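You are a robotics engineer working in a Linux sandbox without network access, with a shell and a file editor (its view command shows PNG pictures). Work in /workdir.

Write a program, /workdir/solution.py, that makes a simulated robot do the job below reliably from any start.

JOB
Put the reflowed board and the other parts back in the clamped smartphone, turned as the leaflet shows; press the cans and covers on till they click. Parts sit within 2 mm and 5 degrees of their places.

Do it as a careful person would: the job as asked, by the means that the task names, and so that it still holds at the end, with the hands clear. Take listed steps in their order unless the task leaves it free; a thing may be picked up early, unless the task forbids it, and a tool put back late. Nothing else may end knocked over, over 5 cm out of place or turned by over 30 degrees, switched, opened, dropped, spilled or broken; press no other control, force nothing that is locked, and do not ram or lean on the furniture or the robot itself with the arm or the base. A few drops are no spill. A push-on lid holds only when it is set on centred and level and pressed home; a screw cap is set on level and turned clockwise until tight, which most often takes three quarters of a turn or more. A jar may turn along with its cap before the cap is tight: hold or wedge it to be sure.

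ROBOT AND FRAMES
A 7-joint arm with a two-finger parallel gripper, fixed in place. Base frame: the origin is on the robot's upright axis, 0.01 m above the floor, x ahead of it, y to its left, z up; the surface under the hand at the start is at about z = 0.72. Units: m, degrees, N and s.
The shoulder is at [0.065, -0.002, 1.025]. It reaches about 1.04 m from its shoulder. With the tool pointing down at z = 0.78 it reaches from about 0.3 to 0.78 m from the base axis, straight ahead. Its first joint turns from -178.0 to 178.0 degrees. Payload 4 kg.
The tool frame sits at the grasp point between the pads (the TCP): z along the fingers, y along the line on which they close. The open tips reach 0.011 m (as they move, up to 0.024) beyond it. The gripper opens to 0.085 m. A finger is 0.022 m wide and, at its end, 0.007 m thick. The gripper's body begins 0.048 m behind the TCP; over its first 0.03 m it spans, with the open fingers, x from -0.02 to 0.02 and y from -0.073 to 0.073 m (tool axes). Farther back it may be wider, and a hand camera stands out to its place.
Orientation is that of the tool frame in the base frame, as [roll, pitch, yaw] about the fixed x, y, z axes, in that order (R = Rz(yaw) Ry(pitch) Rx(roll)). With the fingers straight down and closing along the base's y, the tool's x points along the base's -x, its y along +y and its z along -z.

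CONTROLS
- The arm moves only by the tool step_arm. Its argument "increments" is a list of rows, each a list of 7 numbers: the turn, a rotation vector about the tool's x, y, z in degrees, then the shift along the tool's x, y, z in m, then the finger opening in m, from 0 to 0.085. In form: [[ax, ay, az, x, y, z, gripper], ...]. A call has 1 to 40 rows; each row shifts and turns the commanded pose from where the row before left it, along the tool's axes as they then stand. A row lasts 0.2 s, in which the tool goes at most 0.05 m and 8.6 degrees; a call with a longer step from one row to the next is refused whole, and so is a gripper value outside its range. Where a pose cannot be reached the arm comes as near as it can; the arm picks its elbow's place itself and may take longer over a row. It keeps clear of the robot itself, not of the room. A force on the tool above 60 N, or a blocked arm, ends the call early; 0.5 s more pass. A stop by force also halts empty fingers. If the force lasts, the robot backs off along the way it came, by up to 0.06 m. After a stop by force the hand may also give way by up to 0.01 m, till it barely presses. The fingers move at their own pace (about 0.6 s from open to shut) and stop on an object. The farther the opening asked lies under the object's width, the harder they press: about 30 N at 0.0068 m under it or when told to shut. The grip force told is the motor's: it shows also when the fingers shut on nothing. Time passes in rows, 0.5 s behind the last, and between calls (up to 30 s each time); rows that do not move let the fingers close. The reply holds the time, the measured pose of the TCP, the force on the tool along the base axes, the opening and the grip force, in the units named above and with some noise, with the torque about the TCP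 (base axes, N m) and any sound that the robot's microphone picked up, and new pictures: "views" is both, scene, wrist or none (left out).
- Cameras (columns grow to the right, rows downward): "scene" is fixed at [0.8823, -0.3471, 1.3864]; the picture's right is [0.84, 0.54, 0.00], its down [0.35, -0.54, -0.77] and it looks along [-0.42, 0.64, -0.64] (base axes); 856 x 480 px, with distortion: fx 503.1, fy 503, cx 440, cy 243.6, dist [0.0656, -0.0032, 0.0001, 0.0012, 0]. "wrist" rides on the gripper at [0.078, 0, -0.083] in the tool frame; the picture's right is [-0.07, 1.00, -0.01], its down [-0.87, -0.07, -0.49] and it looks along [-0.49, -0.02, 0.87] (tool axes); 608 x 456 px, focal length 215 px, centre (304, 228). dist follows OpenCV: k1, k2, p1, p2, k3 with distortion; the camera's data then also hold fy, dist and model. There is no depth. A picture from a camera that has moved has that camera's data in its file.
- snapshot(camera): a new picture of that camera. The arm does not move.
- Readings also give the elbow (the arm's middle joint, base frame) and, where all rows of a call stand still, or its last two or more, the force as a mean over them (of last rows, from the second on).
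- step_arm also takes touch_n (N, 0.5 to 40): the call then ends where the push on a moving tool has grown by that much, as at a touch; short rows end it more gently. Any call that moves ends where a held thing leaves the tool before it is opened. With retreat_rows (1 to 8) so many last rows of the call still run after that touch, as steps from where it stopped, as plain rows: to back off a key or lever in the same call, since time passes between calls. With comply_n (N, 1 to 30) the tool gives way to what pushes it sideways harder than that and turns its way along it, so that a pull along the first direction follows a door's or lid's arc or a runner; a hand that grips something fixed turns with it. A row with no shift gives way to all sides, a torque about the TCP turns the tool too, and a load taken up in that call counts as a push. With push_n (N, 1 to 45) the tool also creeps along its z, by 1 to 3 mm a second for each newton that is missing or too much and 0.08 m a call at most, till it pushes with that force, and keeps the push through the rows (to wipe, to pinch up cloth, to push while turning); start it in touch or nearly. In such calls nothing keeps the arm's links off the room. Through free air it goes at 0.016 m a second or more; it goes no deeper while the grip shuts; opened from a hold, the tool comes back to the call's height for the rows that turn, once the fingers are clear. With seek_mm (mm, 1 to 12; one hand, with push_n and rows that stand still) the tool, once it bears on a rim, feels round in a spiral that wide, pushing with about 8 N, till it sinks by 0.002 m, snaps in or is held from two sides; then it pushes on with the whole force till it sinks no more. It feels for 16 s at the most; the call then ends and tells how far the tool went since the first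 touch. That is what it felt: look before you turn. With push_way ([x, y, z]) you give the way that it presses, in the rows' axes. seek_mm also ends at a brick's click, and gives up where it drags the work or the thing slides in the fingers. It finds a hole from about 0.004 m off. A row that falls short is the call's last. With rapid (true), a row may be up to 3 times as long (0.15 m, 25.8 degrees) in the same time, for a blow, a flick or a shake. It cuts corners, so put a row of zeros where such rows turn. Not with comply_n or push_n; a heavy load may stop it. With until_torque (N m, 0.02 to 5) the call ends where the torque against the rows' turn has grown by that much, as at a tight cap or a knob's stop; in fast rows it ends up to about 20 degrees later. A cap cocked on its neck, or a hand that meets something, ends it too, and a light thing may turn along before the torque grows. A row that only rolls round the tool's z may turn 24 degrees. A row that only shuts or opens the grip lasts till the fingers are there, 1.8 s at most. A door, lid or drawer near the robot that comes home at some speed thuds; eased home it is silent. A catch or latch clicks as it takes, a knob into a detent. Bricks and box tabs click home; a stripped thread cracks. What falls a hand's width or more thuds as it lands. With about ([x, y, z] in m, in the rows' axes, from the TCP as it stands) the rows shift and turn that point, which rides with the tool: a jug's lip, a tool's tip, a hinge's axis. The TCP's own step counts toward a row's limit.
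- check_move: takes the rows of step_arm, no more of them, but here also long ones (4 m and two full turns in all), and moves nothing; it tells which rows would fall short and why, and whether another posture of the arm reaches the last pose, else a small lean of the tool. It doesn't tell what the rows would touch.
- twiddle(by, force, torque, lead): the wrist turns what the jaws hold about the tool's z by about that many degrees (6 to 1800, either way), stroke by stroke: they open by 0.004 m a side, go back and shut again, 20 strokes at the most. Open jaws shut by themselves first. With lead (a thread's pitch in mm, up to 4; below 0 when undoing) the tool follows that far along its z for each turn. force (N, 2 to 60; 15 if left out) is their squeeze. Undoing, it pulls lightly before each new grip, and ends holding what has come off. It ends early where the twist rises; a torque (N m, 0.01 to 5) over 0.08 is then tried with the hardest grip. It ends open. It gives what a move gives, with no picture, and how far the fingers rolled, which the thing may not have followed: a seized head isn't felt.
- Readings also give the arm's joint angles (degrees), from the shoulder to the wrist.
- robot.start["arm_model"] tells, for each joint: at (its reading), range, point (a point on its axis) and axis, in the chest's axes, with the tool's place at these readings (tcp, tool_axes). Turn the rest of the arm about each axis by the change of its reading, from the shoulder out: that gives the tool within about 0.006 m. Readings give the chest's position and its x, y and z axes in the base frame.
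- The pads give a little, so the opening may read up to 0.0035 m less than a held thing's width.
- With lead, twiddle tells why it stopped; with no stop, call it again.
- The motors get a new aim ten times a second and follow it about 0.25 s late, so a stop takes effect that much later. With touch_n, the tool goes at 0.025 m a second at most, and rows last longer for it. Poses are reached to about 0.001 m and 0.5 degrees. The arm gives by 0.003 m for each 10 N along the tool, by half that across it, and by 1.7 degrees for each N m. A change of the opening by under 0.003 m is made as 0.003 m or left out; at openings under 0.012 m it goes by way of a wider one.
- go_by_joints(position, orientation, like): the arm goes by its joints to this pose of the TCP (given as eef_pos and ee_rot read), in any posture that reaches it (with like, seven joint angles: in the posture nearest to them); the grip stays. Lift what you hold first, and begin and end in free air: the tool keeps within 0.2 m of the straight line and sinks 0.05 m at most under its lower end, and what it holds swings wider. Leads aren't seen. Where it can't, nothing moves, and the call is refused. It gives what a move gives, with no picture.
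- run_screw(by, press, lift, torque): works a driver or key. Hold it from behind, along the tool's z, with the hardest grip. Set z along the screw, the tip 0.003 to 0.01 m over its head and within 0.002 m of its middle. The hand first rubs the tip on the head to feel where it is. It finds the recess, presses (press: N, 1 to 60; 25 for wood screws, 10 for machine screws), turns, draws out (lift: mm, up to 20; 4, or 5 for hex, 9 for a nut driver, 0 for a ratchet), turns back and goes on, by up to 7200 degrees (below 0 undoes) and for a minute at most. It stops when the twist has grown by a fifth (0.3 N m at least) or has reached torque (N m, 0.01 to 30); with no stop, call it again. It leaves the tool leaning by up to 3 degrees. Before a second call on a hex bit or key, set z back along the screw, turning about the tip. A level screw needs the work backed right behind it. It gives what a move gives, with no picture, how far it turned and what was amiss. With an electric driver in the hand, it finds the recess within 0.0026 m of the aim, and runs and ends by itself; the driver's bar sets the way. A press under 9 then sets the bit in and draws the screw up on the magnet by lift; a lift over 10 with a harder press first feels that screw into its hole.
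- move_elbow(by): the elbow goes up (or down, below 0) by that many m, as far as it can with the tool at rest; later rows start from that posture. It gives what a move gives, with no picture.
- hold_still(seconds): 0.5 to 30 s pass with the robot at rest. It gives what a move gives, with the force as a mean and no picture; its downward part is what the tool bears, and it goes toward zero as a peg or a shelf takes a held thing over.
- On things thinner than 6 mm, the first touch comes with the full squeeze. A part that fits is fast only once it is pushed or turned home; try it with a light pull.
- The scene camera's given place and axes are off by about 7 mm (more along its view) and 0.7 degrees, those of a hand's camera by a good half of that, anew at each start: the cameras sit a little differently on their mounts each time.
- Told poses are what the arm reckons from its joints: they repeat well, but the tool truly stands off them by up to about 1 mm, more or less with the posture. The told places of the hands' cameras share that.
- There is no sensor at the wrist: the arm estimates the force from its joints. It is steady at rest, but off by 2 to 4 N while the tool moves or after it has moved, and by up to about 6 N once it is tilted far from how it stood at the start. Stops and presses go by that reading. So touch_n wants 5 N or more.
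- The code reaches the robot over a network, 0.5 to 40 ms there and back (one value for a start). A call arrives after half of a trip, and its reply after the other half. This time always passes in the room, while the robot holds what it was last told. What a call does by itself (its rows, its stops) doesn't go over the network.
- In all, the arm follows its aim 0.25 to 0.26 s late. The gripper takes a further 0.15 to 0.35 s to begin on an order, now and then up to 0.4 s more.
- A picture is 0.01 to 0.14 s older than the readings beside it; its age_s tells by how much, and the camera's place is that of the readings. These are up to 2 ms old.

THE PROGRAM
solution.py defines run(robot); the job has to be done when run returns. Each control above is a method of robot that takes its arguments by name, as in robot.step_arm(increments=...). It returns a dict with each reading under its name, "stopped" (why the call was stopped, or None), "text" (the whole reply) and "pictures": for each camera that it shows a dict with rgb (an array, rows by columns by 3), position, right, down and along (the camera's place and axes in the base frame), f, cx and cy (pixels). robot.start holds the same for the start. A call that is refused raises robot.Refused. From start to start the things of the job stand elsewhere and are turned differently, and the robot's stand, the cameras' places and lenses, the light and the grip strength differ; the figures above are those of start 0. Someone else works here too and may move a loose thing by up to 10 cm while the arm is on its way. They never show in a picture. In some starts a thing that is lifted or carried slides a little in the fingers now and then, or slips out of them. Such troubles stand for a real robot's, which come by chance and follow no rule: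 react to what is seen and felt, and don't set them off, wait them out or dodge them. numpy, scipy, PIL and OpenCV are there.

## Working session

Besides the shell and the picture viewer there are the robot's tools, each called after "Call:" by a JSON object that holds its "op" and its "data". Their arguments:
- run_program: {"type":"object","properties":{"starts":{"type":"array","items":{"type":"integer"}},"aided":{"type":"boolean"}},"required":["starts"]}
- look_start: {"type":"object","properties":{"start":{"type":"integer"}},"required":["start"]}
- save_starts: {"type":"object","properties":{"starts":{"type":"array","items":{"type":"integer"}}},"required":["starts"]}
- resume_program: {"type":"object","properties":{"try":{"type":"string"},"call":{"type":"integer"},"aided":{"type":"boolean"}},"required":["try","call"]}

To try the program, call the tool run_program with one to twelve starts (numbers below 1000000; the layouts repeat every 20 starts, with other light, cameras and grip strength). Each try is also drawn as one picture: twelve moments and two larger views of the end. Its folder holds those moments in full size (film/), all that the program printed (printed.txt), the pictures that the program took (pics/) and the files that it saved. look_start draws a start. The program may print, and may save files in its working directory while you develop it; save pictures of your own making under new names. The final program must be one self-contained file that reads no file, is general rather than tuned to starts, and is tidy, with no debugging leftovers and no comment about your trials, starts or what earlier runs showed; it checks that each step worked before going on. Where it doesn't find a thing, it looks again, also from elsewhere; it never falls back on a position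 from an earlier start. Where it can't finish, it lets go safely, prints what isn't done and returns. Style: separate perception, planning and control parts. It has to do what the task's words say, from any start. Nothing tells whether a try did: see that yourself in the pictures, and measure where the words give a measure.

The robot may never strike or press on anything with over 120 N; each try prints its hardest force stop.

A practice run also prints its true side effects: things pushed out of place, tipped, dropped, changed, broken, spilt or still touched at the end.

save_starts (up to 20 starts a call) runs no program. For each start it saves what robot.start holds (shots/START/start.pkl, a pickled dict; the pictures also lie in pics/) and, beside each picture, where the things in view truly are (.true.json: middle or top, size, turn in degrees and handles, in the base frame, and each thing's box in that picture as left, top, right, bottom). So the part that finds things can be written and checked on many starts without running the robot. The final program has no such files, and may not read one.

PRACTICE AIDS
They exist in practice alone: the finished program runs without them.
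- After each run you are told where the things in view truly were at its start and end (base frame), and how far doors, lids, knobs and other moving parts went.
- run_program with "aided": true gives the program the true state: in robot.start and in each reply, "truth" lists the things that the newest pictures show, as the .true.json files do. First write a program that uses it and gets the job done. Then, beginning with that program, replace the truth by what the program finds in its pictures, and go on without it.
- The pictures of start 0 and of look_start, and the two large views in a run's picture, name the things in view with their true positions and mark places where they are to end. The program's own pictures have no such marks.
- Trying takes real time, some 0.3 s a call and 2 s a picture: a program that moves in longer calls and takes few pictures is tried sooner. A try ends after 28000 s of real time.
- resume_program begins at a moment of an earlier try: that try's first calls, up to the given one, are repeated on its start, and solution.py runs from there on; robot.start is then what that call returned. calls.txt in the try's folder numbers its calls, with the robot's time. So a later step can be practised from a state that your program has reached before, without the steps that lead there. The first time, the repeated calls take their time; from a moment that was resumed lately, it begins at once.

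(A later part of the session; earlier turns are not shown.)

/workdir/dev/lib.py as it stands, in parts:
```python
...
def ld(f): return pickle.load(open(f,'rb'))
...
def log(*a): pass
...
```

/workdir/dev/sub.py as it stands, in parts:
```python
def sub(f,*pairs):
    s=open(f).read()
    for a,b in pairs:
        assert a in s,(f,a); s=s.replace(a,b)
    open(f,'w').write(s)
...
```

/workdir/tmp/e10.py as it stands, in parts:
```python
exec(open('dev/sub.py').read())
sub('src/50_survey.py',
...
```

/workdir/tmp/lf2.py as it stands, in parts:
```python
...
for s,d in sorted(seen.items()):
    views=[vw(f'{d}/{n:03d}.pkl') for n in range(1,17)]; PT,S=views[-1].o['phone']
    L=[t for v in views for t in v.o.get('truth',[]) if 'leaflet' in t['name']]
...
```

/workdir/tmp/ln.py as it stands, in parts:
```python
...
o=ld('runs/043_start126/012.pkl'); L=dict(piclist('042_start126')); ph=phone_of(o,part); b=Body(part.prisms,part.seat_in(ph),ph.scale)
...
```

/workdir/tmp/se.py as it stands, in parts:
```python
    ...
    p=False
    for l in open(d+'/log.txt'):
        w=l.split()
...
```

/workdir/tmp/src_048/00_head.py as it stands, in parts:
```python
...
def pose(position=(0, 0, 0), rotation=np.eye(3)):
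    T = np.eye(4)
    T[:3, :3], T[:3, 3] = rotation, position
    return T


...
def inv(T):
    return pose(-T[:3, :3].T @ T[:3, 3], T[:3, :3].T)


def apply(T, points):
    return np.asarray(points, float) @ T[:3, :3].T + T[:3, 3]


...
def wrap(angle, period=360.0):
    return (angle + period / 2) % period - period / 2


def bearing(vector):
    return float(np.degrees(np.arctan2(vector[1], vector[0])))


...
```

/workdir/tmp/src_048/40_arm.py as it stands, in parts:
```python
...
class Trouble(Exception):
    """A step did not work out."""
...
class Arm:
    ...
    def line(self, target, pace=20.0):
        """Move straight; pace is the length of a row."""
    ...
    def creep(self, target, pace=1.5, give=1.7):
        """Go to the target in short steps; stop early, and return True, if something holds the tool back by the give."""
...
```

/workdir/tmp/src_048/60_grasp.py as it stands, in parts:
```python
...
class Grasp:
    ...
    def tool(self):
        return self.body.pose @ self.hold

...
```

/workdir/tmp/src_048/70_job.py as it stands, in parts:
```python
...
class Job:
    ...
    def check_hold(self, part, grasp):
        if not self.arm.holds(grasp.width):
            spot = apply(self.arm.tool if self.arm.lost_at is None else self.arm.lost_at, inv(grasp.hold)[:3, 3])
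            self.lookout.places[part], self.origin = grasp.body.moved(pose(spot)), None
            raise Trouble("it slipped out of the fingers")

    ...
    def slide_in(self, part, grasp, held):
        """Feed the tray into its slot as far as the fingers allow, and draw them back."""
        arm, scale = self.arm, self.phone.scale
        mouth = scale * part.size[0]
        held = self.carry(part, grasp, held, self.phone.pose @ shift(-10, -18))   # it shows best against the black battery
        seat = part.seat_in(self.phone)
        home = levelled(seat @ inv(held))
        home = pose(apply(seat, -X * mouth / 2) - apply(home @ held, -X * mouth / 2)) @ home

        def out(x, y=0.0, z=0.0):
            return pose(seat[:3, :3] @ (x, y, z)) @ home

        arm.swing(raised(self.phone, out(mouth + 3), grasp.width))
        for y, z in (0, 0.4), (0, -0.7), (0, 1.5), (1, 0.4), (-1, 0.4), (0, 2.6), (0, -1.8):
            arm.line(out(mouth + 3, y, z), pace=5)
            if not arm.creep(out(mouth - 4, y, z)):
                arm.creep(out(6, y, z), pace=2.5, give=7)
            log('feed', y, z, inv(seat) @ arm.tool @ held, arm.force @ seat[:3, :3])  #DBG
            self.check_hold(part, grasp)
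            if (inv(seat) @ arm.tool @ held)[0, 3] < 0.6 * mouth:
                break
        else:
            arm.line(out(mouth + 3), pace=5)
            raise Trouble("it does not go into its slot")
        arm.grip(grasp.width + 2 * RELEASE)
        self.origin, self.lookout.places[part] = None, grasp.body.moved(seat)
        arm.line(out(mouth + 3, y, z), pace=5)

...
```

```bash
cd /workdir && cat dev/fin.py | head -30; python dev/lg.py 048_start144 -p tray | cut -c1-190 | head -60
```

```text
"""fin.py GLOB: true final offsets of all parts (aided runs), relative to the measured phone"""
exec(open('/workdir/dev/lib.py').read())
rows=collections.defaultdict(list)
for d in sorted(glob.glob('runs/'+sys.argv[1])):
    T=truths(d); P=Body([],*ld(d+'/012.pkl')['phone'])
    for p in PARTS:
        if p.name not in T: print("no truth",d,p.name); continue
        t=T[p.name]; S=p.seat_in(P); c=np.append(1000*np.array(t['centre'][:2]),1000*t['foot_top_z'][0])
        r=np.r_[apply(inv(S),c),wrap(t['yaw']-yaw_of(S),360/p.symmetry)*(p.symmetry<9),t.get('tilt')]
        if norm(r[:2])>1.6 or abs(r[3])>3.5 or r[4]>3: print('!',d,p.name,r.round(1))
        if norm(r[:2])<5: rows[p].append(r)
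for p,r in rows.items(): r=np.array(r); print(f'{p.name[:12]:12} mean',r.mean(0).round(1),'sd',r.std(0).round(1),'max',abs(r).max(0).round(1))
## 048_start144 20 attempts
828/122 ===== card tray 46.605
830/123 recognise card tray [0.82 0.98 153 0.97 0.94 0.86] [-0.7 1.2 1.1 0.2 0.4 0]
830/123 grasp [19.42 0 18.79] 0 lean 0 depth 7.208 cost 13.62
834/125 measure 0.841 308 [-0.8 1.2 0.9 0.1 0.2 0] level -15.376
844/125 gripped [0.54 0.29 0.4 -0 0 0.1] 0.536 16.7
848/126 held 0.755 143 [0.18 -0.39 -0.2] [0.02 -0.41 1.74]
854/126 feed 0 0.4 [24.25 -0.08 0.29 0.01 0.21 -0.06] [4.12 1.21 0.9]
863/126 feed 0 -0.7 [20.31 -0.13 -0.21 0.12 -0.09 -0.26] [10.05 0.85 0.3]
869/126 feed 0 1.5 [22.77 0.47 1.59 0.11 0.21 -0.06] [5.39 1.34 0.4]
880/126 feed 1 0.4 [15.83 0.67 2.15 0.22 -0.18 -0.26] [10.69 1.05 1.6]
892/126 feed -1 0.4 [12.49 -0.94 2.85 0.12 -0.19 -0.26] [9.05 -0.13 2]
908/126 stop -30 [41.54 2.52 14.94 -179.89 -2.16 -0.79] [9.42 0.93 -0.2]
924/126 stop 0 [41.48 32.3 15.24 -179.88 -1.85 -1.42] [15.52 2.39 -2]
925/126 pushed -1.74
927/126 TROUBLE it is not in its slot
927/126 ===== card tray 47.246
931/128    earlier 0.769 0.915 0.00671 149 0.613 [-0.9 1.9 5.9 0.3 21.8 22]
931/128    earlier 0.769 0.915 0 85 0.609 [-0.9 1.9 5.9 0.3 21.8 22]
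931/128    earlier 0.769 0.915 0.0207 145 0.63 [-0.9 1.9 5.9 0.3 21.8 22]
931/128 search [0.49 0.92 295 0.7 0.68 0.77] [-0.9 1.9 5.9 0.3 21.8 22]
935/130    earlier 0.72 0.875 0.00671 149 0.613 [-1 2 6.7 0.4 22 22]
935/130    earlier 0.72 0.875 0 85 0.596 [-1 2 6.7 0.4 22 22]
935/130    earlier 0.72 0.875 0.0207 145 0.63 [-1 2 6.7 0.4 22 22]
935/130 search [0.57 0.87 295 0.56 0.59 0.72] [-1 2 6.7 0.4 22 22]
951/138 mat [0.78 -1.21 -0]
951/138 mat [-0.07 0.13 0]
951/138 pinch 61.904 103.388 to 40. 117.539 tilt 21.966 0 depth 3.097
968/138 gripped [-3.23 0.16 -0.89 -0.06 -0.23 -0.07] 0.0592 16.5
983/138 touched 2.456 [0.7 3.3 6.6]
984/138 release [0.13 0.24 2.56] 18.
985/138 opened 6. 0.2 [1.6 3.6 -0.3]
990/138 ===== card tray 53.934
994/140 search [0.84 0.67 293 0.97 0.95 0.73] [-1.3 1.7 0.6 0.5 3.1 0]
994/140 grasp [19.42 0 18.79] 0 lean 0 depth 7.208 cost 13.59
998/142 measure 0.857 308 [-1.3 2 0.1 0.4 0.4 0] level -16.214
1008/142 gripped [0.48 0.22 -0.16 -0.1 -0 0.16] 0.136 18.5
1012/143 held 0.69 129 [0.13 -0.08 -0.05] [-0.08 -0.56 0.31]
1025/143 feed 0 0.4 [5.99 -0.08 -0.02 0.12 0.65 -0.21] [0.6 1.97 -0.8]
1041/143 stop -30 [41.87 3.32 15.54 -179.81 -0.22 -0.63] [9.5 1.7 0.3]
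1057/143 stop 0 [43.38 33.35 15.24 -179.8 0.88 -1.73] [16.21 1.1 0.2]
1058/143 pushed -0.16
```

```bash
cd /workdir && python dev/lg.py 048_start145 -p tray | cut -c1-190 | head -50; python dev/lg.py 048_start149 -p selfie | cut -c1-250 | head -30
```

```text
## 048_start145 18 attempts
764/116 ===== card tray 48.509
766/117 recognise card tray [0.82 0.91 148 0.97 0.93 0.8] [0.1 1.3 3.1 -0.6 0.6 0]
766/117 grasp [20 0 18.8] 0 lean 0 depth 7.263 cost 13.905
770/119 measure 0.761 310 [-0.2 1.1 1.6 -0.6 0.4 0] level -16.15
780/119 gripped [-0.23 0.23 0.34 0 -0.1 0.25] 0.305 18.4
784/120 held 0.529 140 [0.02 -0.18 1] [0.08 0.51 1.36]
789/120 feed 0 0.4 [26.03 -0.12 0.98 -0.08 -0.51 -0.11] [3.44 0.74 0.4]
793/120 feed 0 -0.7 [26.08 -0.48 0.14 0.02 -0.61 -0.21] [3.27 1.87 0.3]
804/120 feed 0 1.5 [17.68 -0.31 1.2 0.13 -1.31 -0.51] [11.04 4.57 -2.01]
808/120 feed 1 0.4 [26.21 0.8 0.41 0.02 -0.71 -0.21] [3.51 3.29 -0.3]
812/120 feed -1 0.4 [25.95 -1.11 0.84 -0.08 -0.61 -0.11] [2.47 2.62 -0.2]
816/120 feed 0 2.6 [26.32 -0.57 2.71 -0.08 -0.71 -0.21] [3.73 2.94 0.2]
820/120 feed 0 -1.8 [26.25 -0.37 -1.59 -0.08 -0.71 -0.21] [3.24 2.71 1.5]
821/120 TROUBLE it does not go into its slot
828/120 release [-0.09 -0.17 0.75] 19.5
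829/120 opened 3. 0 [2.3 2.6 1.7]
832/120 ===== card tray 49.045
836/122 search [0.78 0.89 279 0.96 0.93 0.95] [0.6 1.4 2.5 0.4 4.6 0]
836/122 grasp [20 -0 18.8] 0 lean 0 depth 7.263 cost 13.903
840/124 measure 0.784 310 [0.5 0.8 2.7 0.8 0.2 0] level -14.999
850/124 gripped [0.28 -0.25 -0.03 -0.1 0.1 0.12] 0.305 18.6
854/125 held 0.525 141 [0.07 0.29 -0.18] [0.08 -0.45 -0.85]
867/125 feed 0 0.4 [5.37 0.05 0.35 0.03 0.66 -0.12] [0.92 -0.05 0.4]
883/125 stop -30 [43.97 4.96 14.98 179.92 -2.04 0.63] [8.89 3.68 -1]
900/125 stop 0 [45.85 35.21 15.35 -179.85 2.82 -1.89] [15.79 5.27 -0.61]
901/125 pushed 0.129
## 048_start149 20 attempts
337/56 ===== selfie camera 32.992
339/57 recognise selfie camera [0.34 0.77 52 0.74 0.73 0.43] [-0.2 -0.1 -1.1 -1.3 0.1 0]
339/57 grasp [0 3.5 23.27] 90 lean 0 depth 4.455 cost 4.376
343/59 measure 0.625 120 [-0.3 -0.3 -1.4 1.2 0 0] level -16.578
352/59 gripped [-0.04 0.16 0.18 -0 0 -0.19] -0.128 33.1
356/60 held 0.353 17 [0 0 0] [-0.01 -0 0.02]
363/60 release [0.32 0.06 0.12] 33.2
364/60 opened 2.9 0.1 [-0.1 -1.6 0.1]
371/62 lens 10.422 [0 -0.25 0]
371/62 inspect 1 1 1 [-0.11 -0.17 -0 0 0 0.07] true [0.6 -0.1 -0 0.9 0]
379/62   ! stopped in row 1: the force on the tool passed its limit at 60 N (the readings are from after the stop); the commanded pose is now the measured one
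379/62 TROUBLE the arm was stopped (stopped in row 1: the force on the tool passed its limit at 60 N (the readings are from after the stop); the commanded pose is now the
380/62 opened 2.9 0.1 [0.7 -1.9 -0.5]
383/62 ===== selfie camera 34.002
387/64 lens 12.924 [0.25 0.25 -2]
387/64 search lens [0 -0.3 -0 0 0 0]
391/66 lens 9.408 [0 0 0]
391/66 inspect 1 1 1 [-0.36 0.11 0.26 -0.01 0 -0.04] true [-0.4 -0 -0 -0.1 0]
399/66 felt -0.0668
```

```bash
cd /workdir && cat dev/lib.py; cat > tmp/tr1.py <<'EOF'
exec(open('/workdir/dev/lib.py').read())
import re
for d in sorted(sum((glob.glob(f'runs/{r}_start*') for r in sys.argv[1:]),[])):
    L=open(d+'/log.txt').read().split('\n')
    for i,l in enumerate(L):
        if ' feed 0 0.4 ' in l:
            h=[x for x in L[:i] if ' held ' in x][-1]
            n=int(h.split()[0].split('/')[1]); o=ld(f'{d}/{n:03d}.pkl')
            t=[t for t in o['truth'] if t['name']=='card tray']
            k=i
            while ' feed ' in L[k]: k+=1
            P=o['phone']; tool=pose(1000*np.array(o['eef_pos']),Rotation.from_euler('xyz',o['ee_rot'],degrees=True).as_matrix())
            s=''
            if t:
                t=t[0]; c=1000*np.array(t['centre']); loc=apply(inv(tool),c)
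                s=f"true {loc.round(1)} yaw {wrap(t['yaw']-bearing(tool[:3,0]),180):.1f} tilt {t['tilt']} z {(1000*np.array(t['foot_top_z'])-tool[2,3]).round(1)}"
            print(d[5:].replace('start',''),'feeds',k-i,f'{P[1]:.2f}',h.split('held')[1],s)
EOF
export OMP_NUM_THREADS=1; python tmp/tr1.py 041 046 048
```

```text
import glob, pickle, sys, time, os
_src=[f for f in sorted(glob.glob('/workdir/src/*.py'))]
for _f in _src: exec(compile(open(_f).read(),_f,'exec'))
np.set_printoptions(suppress=True, precision=2, linewidth=200)
def mont(ims, cols, scale=1.0):
    if scale!=1: ims=[cv2.resize(i,None,fx=scale,fy=scale,interpolation=cv2.INTER_AREA if scale<1 else cv2.INTER_CUBIC) for i in ims]
    h=max(i.shape[0] for i in ims); w=max(i.shape[1] for i in ims)
    out=np.zeros(((len(ims)+cols-1)//cols*h,cols*w,3),np.uint8)
    for k,i in enumerate(ims):
        if i.ndim==2: i=cv2.cvtColor(i,cv2.COLOR_GRAY2BGR)
        out[(k//cols)*h:(k//cols)*h+i.shape[0],(k%cols)*w:(k%cols)*w+i.shape[1]]=i
    return out
def u8(im,g=0.7): return np.ascontiguousarray((255*(np.clip(im,0,255)/255.)**g).astype(np.uint8)[...,::-1])
def ld(f): return pickle.load(open(f,'rb'))
def toolof(o): return pose(1000*np.array(o['eef_pos']),Rotation.from_euler('xyz',o['ee_rot'],degrees=True).as_matrix())
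def truths(d):
    T={}
    for f in sorted(glob.glob(d+'/*.pkl')):
        for t in ld(f).get('truth',[]): T[t['name']]=t
    return T
M11=pose((-1.27,-3.54,-4.27),rot((0.01,0.04,-0.26)))
M1=pose((3.41,1.8,-0.62),rot((-0.02,0.08,-0.22)))
BYNAME={p.name:p for p in PARTS}
def overlay(v,body,others=(),size=300,pad=6,g=0.7):
    e=Edges(v,body,others,3); P=v.project(body.to_base(np.vstack([q.rim(2)[0] for q in body.prisms])))
    P=np.clip(P,0,v.image.shape[1::-1]); c=(P.min(0)+P.max(0))/2; k=size/(np.ptp(P,axis=0).max()+2*pad)
    im=cv2.warpAffine(u8(v.image,g),np.array([[k,0,size/2-k*c[0]],[0,k,size/2-k*c[1]]]),(size,size),flags=cv2.INTER_CUBIC)
    if len(e.points):
        off,st=e.peaks(.8)
        for p,o,s in zip(e.pixels,off,st):
            cv2.circle(im,tuple(np.rint(((p-c)*k+size/2)*16).astype(int)),14,(0,255,0) if abs(o)<.7 and s>.2 else (0,0,255),-1,cv2.LINE_AA,4)
    return im
def scat(x,y,title,w=400,h=300):
    im=np.full((h,w,3),255,np.uint8); x=np.array(x,float); y=np.array(y,float)
    lo=np.array([x.min(),y.min()]); hi=np.array([x.max(),y.max()]); m=(hi-lo)*.06+1e-6; lo-=m; hi+=m
    f=lambda a,b:(int((a-lo[0])/(hi[0]-lo[0])*w),int(h-(b-lo[1])/(hi[1]-lo[1])*h))
    for k in (0,1):
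        st=[s for s in (.01,.02,.05,.1,.2,.5,1,2,5,10,20,50,100,200,500) if (hi[k]-lo[k])/s<11][0]
        for t in np.arange(np.ceil(lo[k]/st),hi[k]/st)*st:
            p,q=(f(t,lo[1]),f(t,hi[1])) if k==0 else (f(lo[0],t),f(hi[0],t))
            cv2.line(im,p,q,(150,)*3 if abs(t)<1e-9 else (225,)*3); cv2.putText(im,f'{t:.3g}',(p[0]+1,p[1]-2),0,.33,(0,0,0))
    for a,b in zip(x,y): cv2.circle(im,f(a,b),2,(200,0,0),-1)
    cv2.putText(im,title,(40,12),0,.42,(0,0,200)); cv2.rectangle(im,(0,0),(w-1,h-1),(0,0,0)); return im
import json
def shot_truth(s):
    t=json.load(open(glob.glob(f'shots/{s}/pics/*scene.true.json')[0])); return [v for v in t.values() if isinstance(v,list)][0]
TRIED=[]
def log(*a): pass
def vw(f):
    o=ld(f); p=o['pictures']['wrist']; p['rgb']=cv2.imdecode(p['rgb'],1)
    v=View(p,o['mount'],[fingers(toolof(o),o['finger_gap']*1000)],o['gain']); v.o=o; return v
041_100 feeds 1 1.07  0.755 102 [0.24 -0.04 -0.62] [0.09 -0.42 0.45] true [-20.1   0.1  17.9] yaw 0.0 tilt 0 z [-19.9 -16.9]
041_101 feeds 3 0.98  0.802 111 [0.16 -0.45 -1.56] [-0.08 -0.01 2.63] true [-19.9  -0.4  17.8] yaw -3.7 tilt 0 z [-18.8 -16.8]
041_102 feeds 1 1.03  0.634 142 [0.13 0.18 -0.44] [-0.15 -0.08 0.28] true [-21.    0.6  18.3] yaw -0.2 tilt 0 z [-20.3 -17.3]
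041_103 feeds 7 1.05  0.855 131 [1.01 0.18 0.49] [0 -1.43 0.39] true [20.5  0.5 19.2] yaw -0.9 tilt 4 z [-22.3 -17.3]
041_103 feeds 3 1.05  0.822 129 [0.64 -0 -0.99] [-0.06 -0.15 -1.48] true [19.5  0.4 17.1] yaw 1.0 tilt 0 z [-19.2 -16.2]
041_104 feeds 1 0.93  0.712 139 [-0.04 0 -0.56] [0.12 -0.15 -0.02] true [-18.4   0.9  18.9] yaw -0.7 tilt 0 z [-19.9 -17.9]
041_105 feeds 1 0.97  0.741 139 [0.15 0.12 -0.31] [-0.1 -0.64 -1.72] true [-18.9  -0.1  18.2] yaw 0.8 tilt 0 z [-19.2 -16.2]
041_106 feeds 1 0.99  0.757 140 [-0.02 0.32 -0.38] [-0.01 0.99 -0.43] true [-19.6   1.2  18.1] yaw 0.6 tilt 2 z [-20.1 -16.1]
041_108 feeds 1 0.97  0.709 141 [0.21 0.31 0.12] [0.02 -0.3 -1.58] true [-19.2   0.3  18.6] yaw 1.7 tilt 0 z [-19.6 -17.6]
041_109 feeds 1 1.05  0.725 131 [0.11 -0.13 -0.42] [-0.06 -0.52 -0.25] true [-18.7  -0.1  17.1] yaw -0.4 tilt 0 z [-19.1 -16.1]
041_113 feeds 1 1.02  0.852 122 [0.45 0.24 -1.06] [-0.01 -0.26 0.94] true [19.7 -0.  18.6] yaw -0.4 tilt 0 z [-19.6 -16.6]
041_115 feeds 1 1.03  0.955 132 [0.87 1.15 0.13] [0.04 0.01 4.77] true [20.9  1.  17.7] yaw -4.5 tilt 0 z [-19.7 -16.7]
041_116 feeds 1 0.99  0.915 129 [0.29 0.11 -0.63] [-0 0.16 -0.38] true [18.8  0.1 17.4] yaw 0.7 tilt 0 z [-19.4 -16.4]
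046_132 feeds 1 1.07  0.893 131 [0.4 0.14 -1.01] [-0.04 0.24 0.67] true [20.2  0.1 18.7] yaw -0.8 tilt 0 z [-19.8 -16.8]
046_133 feeds 1 1.02  0.851 121 [0.46 -0.12 -1.26] [-0.02 0.06 0.23] true [18.9  0.5 18.2] yaw -0.4 tilt 0 z [-20.2 -17.2]
046_134 feeds 1 0.93  0.688 112 [0.18 0.07 -0.28] [0.07 -0.84 -0.53] true [-18.3   0.3  19.3] yaw 0.5 tilt 0 z [-20.3 -18.3]
046_135 feeds 7 1.03  0.866 127 [0.83 0.93 -0.51] [-0.07 -0.72 4.64] true [19.8  1.8 17.4] yaw -4.3 tilt 1 z [-19.5 -16.5]
046_135 feeds 3 1.03  0.925 120 [-0.08 -0.34 -1.58] [0.12 0.15 -0.09] true [19.4  0.7 17.2] yaw 0.0 tilt 1 z [-19.3 -15.3]
046_136 feeds 1 1.00  0.817 120 [0.48 -0.14 -0.32] [-0.08 0.1 0.32] true [19.2  0.4 17.2] yaw -0.6 tilt 0 z [-19.2 -16.2]
046_137 feeds 1 1.03  0.671 143 [0.19 0.03 -0.8] [0.03 -0.36 -0.82] true [-20.1  -0.5  21.2] yaw 0.2 tilt 0 z [-22.2 -19.2]
046_138 feeds 1 1.03  0.814 145 [0.26 -0.17 0.25] [0.03 -0.67 0.77] true [-19.3  -0.1  18. ] yaw -0.6 tilt 0 z [-19. -16.]
046_139 feeds 1 1.07  0.781 105 [0.29 0.04 0.22] [0.05 -0.33 -1.25] true [-21.2   0.4  17.6] yaw 0.7 tilt 0 z [-19.6 -16.6]
046_140 feeds 1 1.07  0.785 130 [0.35 0.34 -0.12] [0.06 -0.47 -0.85] true [-20.1  -0.6  17.7] yaw 1.1 tilt 0 z [-19.7 -16.7]
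046_141 feeds 1 0.98  0.842 101 [0.04 -0.72 -0.35] [-0.06 -0.44 3.45] true [-19.2  -0.5  18.6] yaw -3.1 tilt 0 z [-19.6 -17.6]
046_142 feeds 1 1.03  0.794 126 [0.3 0.01 -0.41] [0 -0.69 -0.92] true [-20.5   0.4  18. ] yaw 1.1 tilt 0 z [-20. -17.]
046_143 feeds 1 1.05  0.887 124 [0.89 0.14 -0.12] [0.01 -0.6 0.19] true [20.   0.3 18.5] yaw 0.1 tilt 0 z [-19.6 -16.6]
048_144 feeds 5 0.93  0.755 143 [0.18 -0.39 -0.2] [0.02 -0.41 1.74] true [-18.5  -0.5  17.4] yaw -1.6 tilt 0 z [-18.3 -16.3]
048_144 feeds 1 0.93  0.69 129 [0.13 -0.08 -0.05] [-0.08 -0.56 0.31] true [-18.1   0.1  18.3] yaw -0.8 tilt 0 z [-19.3 -16.3]
048_145 feeds 7 0.97  0.529 140 [0.02 -0.18 1] [0.08 0.51 1.36] true [-19.2   0.6  20.7] yaw -1.1 tilt 4 z [-22.8 -18.8]
048_145 feeds 1 0.97  0.525 141 [0.07 0.29 -0.18] [0.08 -0.45 -0.85] true [-19.7   0.7  19.8] yaw 1.6 tilt 0 z [-20.7 -17.7]
048_146 feeds 1 0.99  0.624 141 [0.05 -0.22 -0.36] [-0.08 0.77 1.29] true [-18.2  -0.3  17.1] yaw -1.9 tilt 2 z [-19.1 -15.1]
048_147 feeds 1 1.03  0.789 128 [0.12 -0.02 -0.62] [-0.05 -0.7 0.43] true [-18.7  -0.8  17.4] yaw -0.3 tilt 0 z [-19.4 -16.4]
048_148 feeds 1 0.97  0.613 119 [-0.04 -0.57 -0.43] [-0.11 -0.14 1.56] true [-18.8  -0.5  19. ] yaw -1.3 tilt 0 z [-20. -17.]
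048_149 feeds 1 1.05  0.798 119 [0.27 0.19 -0.48] [-0.1 -0.61 -0.53] true [-19.5   0.1  16.9] yaw -0.1 tilt 1 z [-18.9 -15.9]
048_151 feeds 1 1.06  0.667 141 [0.09 -0.45 -0.17] [-0.12 -0.48 1.64] true [-21.1  -0.9  18.2] yaw -1.2 tilt 0 z [-20.2 -17.2]
048_152 feeds 1 1.07  0.96 124 [0.51 -0.19 -1.18] [0.03 0.35 -0.67] true [20.7 -0.8 17.4] yaw 1.1 tilt 0 z [-19.4 -16.4]
048_153 feeds 1 1.01  0.936 125 [0.54 0.22 -0.08] [-0.07 -0.61 0.92] true [19.9  0.4 17.9] yaw -1.5 tilt 0 z [-19.9 -16.9]
048_154 feeds 1 0.93  0.803 142 [0.13 0.22 1.05] [0.02 -0.33 -1.17] true [-18.1   0.4  18.9] yaw 0.9 tilt 0 z [-20. -17.]
048_155 feeds 1 1.03  0.985 132 [0.73 0.94 -0.28] [-0.02 -0.13 4.03] true [19.9  0.8 18.3] yaw -4.6 tilt 0 z [-19.4 -16.4]
```

```bash
cd /workdir && for d in runs/03[57]_start* runs/04[13568]_start*; do grep -h " feed " $d/log.txt | tr -d '[]' | awk -v d=${d#runs/} '{s=s sprintf(" (%s,%s)x%.0f/%.0fN",$3,$4,$5,$11)} END{if(NR>1 || $5>7.5) print d s; else printf "ok%.0fN ",$11}'; done; diff tmp/src_046/70_job.py src/70_job.py
```

```text
035_start81 (0,0.7)x0/-0N
035_start84 (0,0.7)x0/0N
035_start86 (0,0.7)x0/0N
035_start87 (0,0.7)x0/0N (0,-0.3)x0/0N
035_start91 (0,0.7)x0/-0N
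035_start93 (0,0.7)x0/0N
035_start95 (0,0.7)x0/-0N
035_start96 (0,0.7)x0/-0N (0,-0.3)x0/0N (0,1.7)x0/0N (1,0.7)x0/-0N (0,0.7)x0/-0N (0,-0.3)x0/-0N
035_start97 (0,0.7)x0/-0N
035_start99 (0,0.7)x0/-0N (0,-0.3)x0/-0N
ok0N ok0N ok1N 041_start101 (0,0.4)x26/3N (0,-0.7)x26/3N (0,1.5)x6/-1N
ok-2N 041_start103 (0,0.4)x26/3N (0,-0.7)x26/2N (0,1.5)x26/2N (1,0.4)x26/3N (-1,0.4)x26/4N (0,2.6)x18/4N (0,-1.8)x26/2N (0,0.4)x26/4N (0,-0.7)x26/3N (0,1.5)x6/-1N
ok1N ok0N ok0N ok0N ok1N ok2N ok1N ok2N ok1N 043_start126 (0,0.4)x13/6N
ok-0N ok2N ok2N ok2N ok1N ok2N ok4N ok-1N 046_start135 (0,0.4)x26/6N (0,-0.7)x23/6N (0,1.5)x26/4N (1,0.4)x22/5N (-1,0.4)x22/6N (0,2.6)x26/5N (0,-1.8)x22/5N (0,0.4)x25/2N (0,-0.7)x25/2N (0,1.5)x5/-1N
ok0N ok0N ok1N ok1N ok0N ok2N ok0N ok-0N 048_start144 (0,0.4)x24/4N (0,-0.7)x20/10N (0,1.5)x23/5N (1,0.4)x16/11N (-1,0.4)x12/9N (0,0.4)x6/1N
048_start145 (0,0.4)x26/3N (0,-0.7)x26/3N (0,1.5)x18/11N (1,0.4)x26/4N (-1,0.4)x26/2N (0,2.6)x26/4N (0,-1.8)x26/3N (0,0.4)x5/1N
ok1N ok-0N ok2N ok2N ok0N ok0N ok-0N ok1N ok3N ok-1N 256c256
<                 arm.creep(out(6, y, z), pace=2.5, give=4)
---
>                 arm.creep(out(6, y, z), pace=2.5, give=7)
```

```bash
cd /workdir && cat > tmp/e11.py <<'EOF'
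exec(open('dev/sub.py').read())
sub('src/70_job.py',
("""        for y, z in (0, 0.4), (0, -0.7), (0, 1.5), (1, 0.4), (-1, 0.4), (0, 2.6), (0, -1.8):
            arm.line(out(mouth + 3, y, z), pace=5)
            if not arm.creep(out(mouth - 4, y, z)):
                arm.creep(out(6, y, z), pace=2.5, give=7)
            log('feed', y, z, inv(seat) @ arm.tool @ held, arm.force @ seat[:3, :3])  #DBG
            self.check_hold(part, grasp)
            if (inv(seat) @ arm.tool @ held)[0, 3] < 0.6 * mouth:
                break
        else:
            arm.line(out(mouth + 3), pace=5)
            raise Trouble("it does not go into its slot")
""","""        for y, z in (0, 0.4), (0, 1.5), (0, -0.7), (1, 0.4), (-1, 0.4), (0, 2.6), (0, -1.8):
            arm.line(out(mouth + 3, y, z), pace=5)
            self.check_hold(part, grasp)
            if not arm.creep(out(mouth - 4, y, z)):
                arm.creep(out(6, y, z), pace=2.5, give=7)
                break
        log('feed', y, z, inv(seat) @ arm.tool @ held, arm.force @ seat[:3, :3])  #DBG
        self.check_hold(part, grasp)
        if (inv(seat) @ arm.tool @ held)[0, 3] > 0.6 * mouth:
            arm.line(out(mouth + 3, y, z), pace=5)
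            raise Trouble("it does not go into its slot")
"""))
EOF
python tmp/e11.py && ./exp.sh; export OMP_NUM_THREADS=1; sed -i "s#for d in sorted(glob.glob('runs/'+sys.argv\[1\])):#for d in [d for d in sorted(glob.glob('runs/'+sys.argv[1])) if os.path.exists(d+'/012.pkl')]:#" dev/fin.py; python dev/fin.py '048_*'; python dev/lg.py 048_start149 -p back | cut -c1-170 | grep -v earlier | head -40
```

```text
! runs/048_start144 card tray [ 1.7  0.3 -0.4  0.2  0. ]
reflowed mai mean [ 0.  -0.3 -0.2 -0.1  0. ] sd [0.6 0.4 0.5 0.3 0. ] max [1.3 1.3 1.5 0.5 0. ]
small shield mean [ 0.  -0.3 -0.1  0.2  0. ] sd [0.3 0.4 0.6 0.6 0. ] max [0.6 0.7 1.7 1.5 0. ]
large shield mean [ 0.  -0.4 -0.1 -0.2  0. ] sd [0.2 0.5 0.6 0.4 0. ] max [0.4 1.4 1.7 1.3 0. ]
wide camera  mean [ 0.   0.1 -0.3 -0.4  0. ] sd [0.5 0.5 0.5 0.6 0. ] max [1.1 1.  1.5 1.8 0. ]
macro camera mean [-0.  -0.1 -0.2 -0.   0. ] sd [0.5 0.5 0.5 0.5 0. ] max [1.  1.1 1.5 1.1 0. ]
main camera  mean [ 0.4 -0.2 -0.2  0.2  0. ] sd [0.5 0.3 0.5 0.8 0. ] max [1.4 0.9 1.5 1.9 0. ]
selfie camer mean [ 0.  -0.1 -0.2 -0.6  0. ] sd [0.5 0.6 0.5 1.2 0. ] max [1.  1.1 1.5 3.1 0. ]
earpiece     mean [ 0.1 -0.2 -0.2  0.2  0. ] sd [0.5 0.5 0.5 0.7 0. ] max [1.1 1.3 1.5 1.8 0. ]
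port board   mean [ 0.2  0.2 -0.2 -0.4  0. ] sd [0.5 0.4 0.4 0.4 0. ] max [1.  0.7 1.4 1.1 0. ]
audio jack   mean [ 0.2 -0.1 -0.2  0.2  0. ] sd [0.5 0.4 0.4 1.  0. ] max [1.  1.  1.4 2.3 0. ]
coin motor   mean [ 0.3  0.1 -0.2  0.   0. ] sd [0.4 0.5 0.4 0.  0. ] max [0.7 1.  1.4 0.  0. ]
loudspeaker  mean [ 0.4 -0.1 -0.2  0.1  0. ] sd [0.4 0.3 0.4 0.6 0. ] max [1.1 0.4 1.4 0.9 0. ]
phone batter mean [ 0.1  0.  -0.2 -0.1  0. ] sd [0.5 0.5 0.4 0.4 0. ] max [0.8 1.  1.4 0.8 0. ]
lower cover  mean [ 0.2 -0.  -0.   0.1  0. ] sd [0.4 0.5 0.5 0.7 0. ] max [0.7 1.1 1.2 2.1 0. ]
board cover  mean [ 0.2 -0.1 -0.  -0.   0. ] sd [0.5 0.3 0.6 0.4 0. ] max [1.3 0.6 1.3 0.9 0. ]
card tray    mean [ 0.7  0.1 -1.  -0.1  0. ] sd [0.5 0.5 0.5 0.3 0. ] max [1.7 0.8 2.4 0.5 0. ]
back cover   mean [ 0.1  0.1  0.3 -0.2  0. ] sd [0.5 0.5 0.5 0.2 0. ] max [0.9 1.  0.9 0.6 0. ]
## 048_start149 20 attempts
865/124 ===== back cover 49.285
867/125 recognise back cover [0.68 0.97 316 0.97 0.84 0.83] [-0.2 0.9 3.4 0.5 5.6 6]
867/125 grasp [0 -26 16.87] 90 lean 0 depth 6.304 cost 3.254
871/127 measure 0.899 426 [-0.1 0.8 3.5 0.6 5.9 6] level -25.316
879/127 touched 3.936 [1 -2.2 -0.7]
882/127 gripped [-0.18 0.03 -6.16 -0.15 0.05 0.15] -2.59 0.6
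882/127 TROUBLE the fingers did not get hold of it
883/127 opened 3.1 0.8 [0.9 -2.4 1.5]
886/127 ===== back cover 49.606
890/129 search [0.61 0.98 664 0.94 0.8 0.98] [0 0.5 3.2 0.3 5.4 6]
890/129 grasp [0.05 25.99 17.39] 90 lean 0 depth 5.782 cost 4.81
894/131 measure 0.918 607 [0.2 0.3 3.7 0.3 5.1 6] level -25.071
902/131 touched 4.335 [1 -2.8 0.8]
902/131 TROUBLE something is in the way of the fingers
903/131 opened 3.4 0 [0.8 -2.7 0.7]
906/131 ===== back cover 53.654
910/133 search [0.62 0.98 663 0.95 0.81 0.98] [0.2 0.3 3.3 0.2 5 6]
910/133 grasp [0 -52 16.87] 90 lean 0 depth 6.304 cost 3.662
914/135 measure 0.939 360 [0.1 0.3 3.4 0.3 5.2 6] level -25.345
924/135 touched -0.595 [0.3 -1.9 -0.2]
926/135 gripped [0.28 -0.59 0.44 0.11 -0.03 0.05] -0.19 17.8
930/136 held 0.915 200 [0.43 0.11 0.29] [0.21 -0.15 0.19]
936/136 release [0.08 -0.38 -0.38] 18.
937/136 opened 3.6 0.1 [1.4 -1.3 1.7]
944/138 edges 0.967 487 0.962 True
944/138 inspect 1 1 1 [-0.02 -0.15 0.38 0.44 0.7 -0.09] true [-0.4 0.4 1.6 -0.1 0]
951/138 feel 0 0 0.783
955/138   ! heard: snap
955/138 press True -0.515 [-3.8 -3.6 17]
961/140 edges 0.789 474 0.969 True
961/140 inspect 1 1 1 [0.2 0.03 -0.59 0.61 1.21 -0.15] true [0.6 0.3 0.6 -0.1 0]
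```

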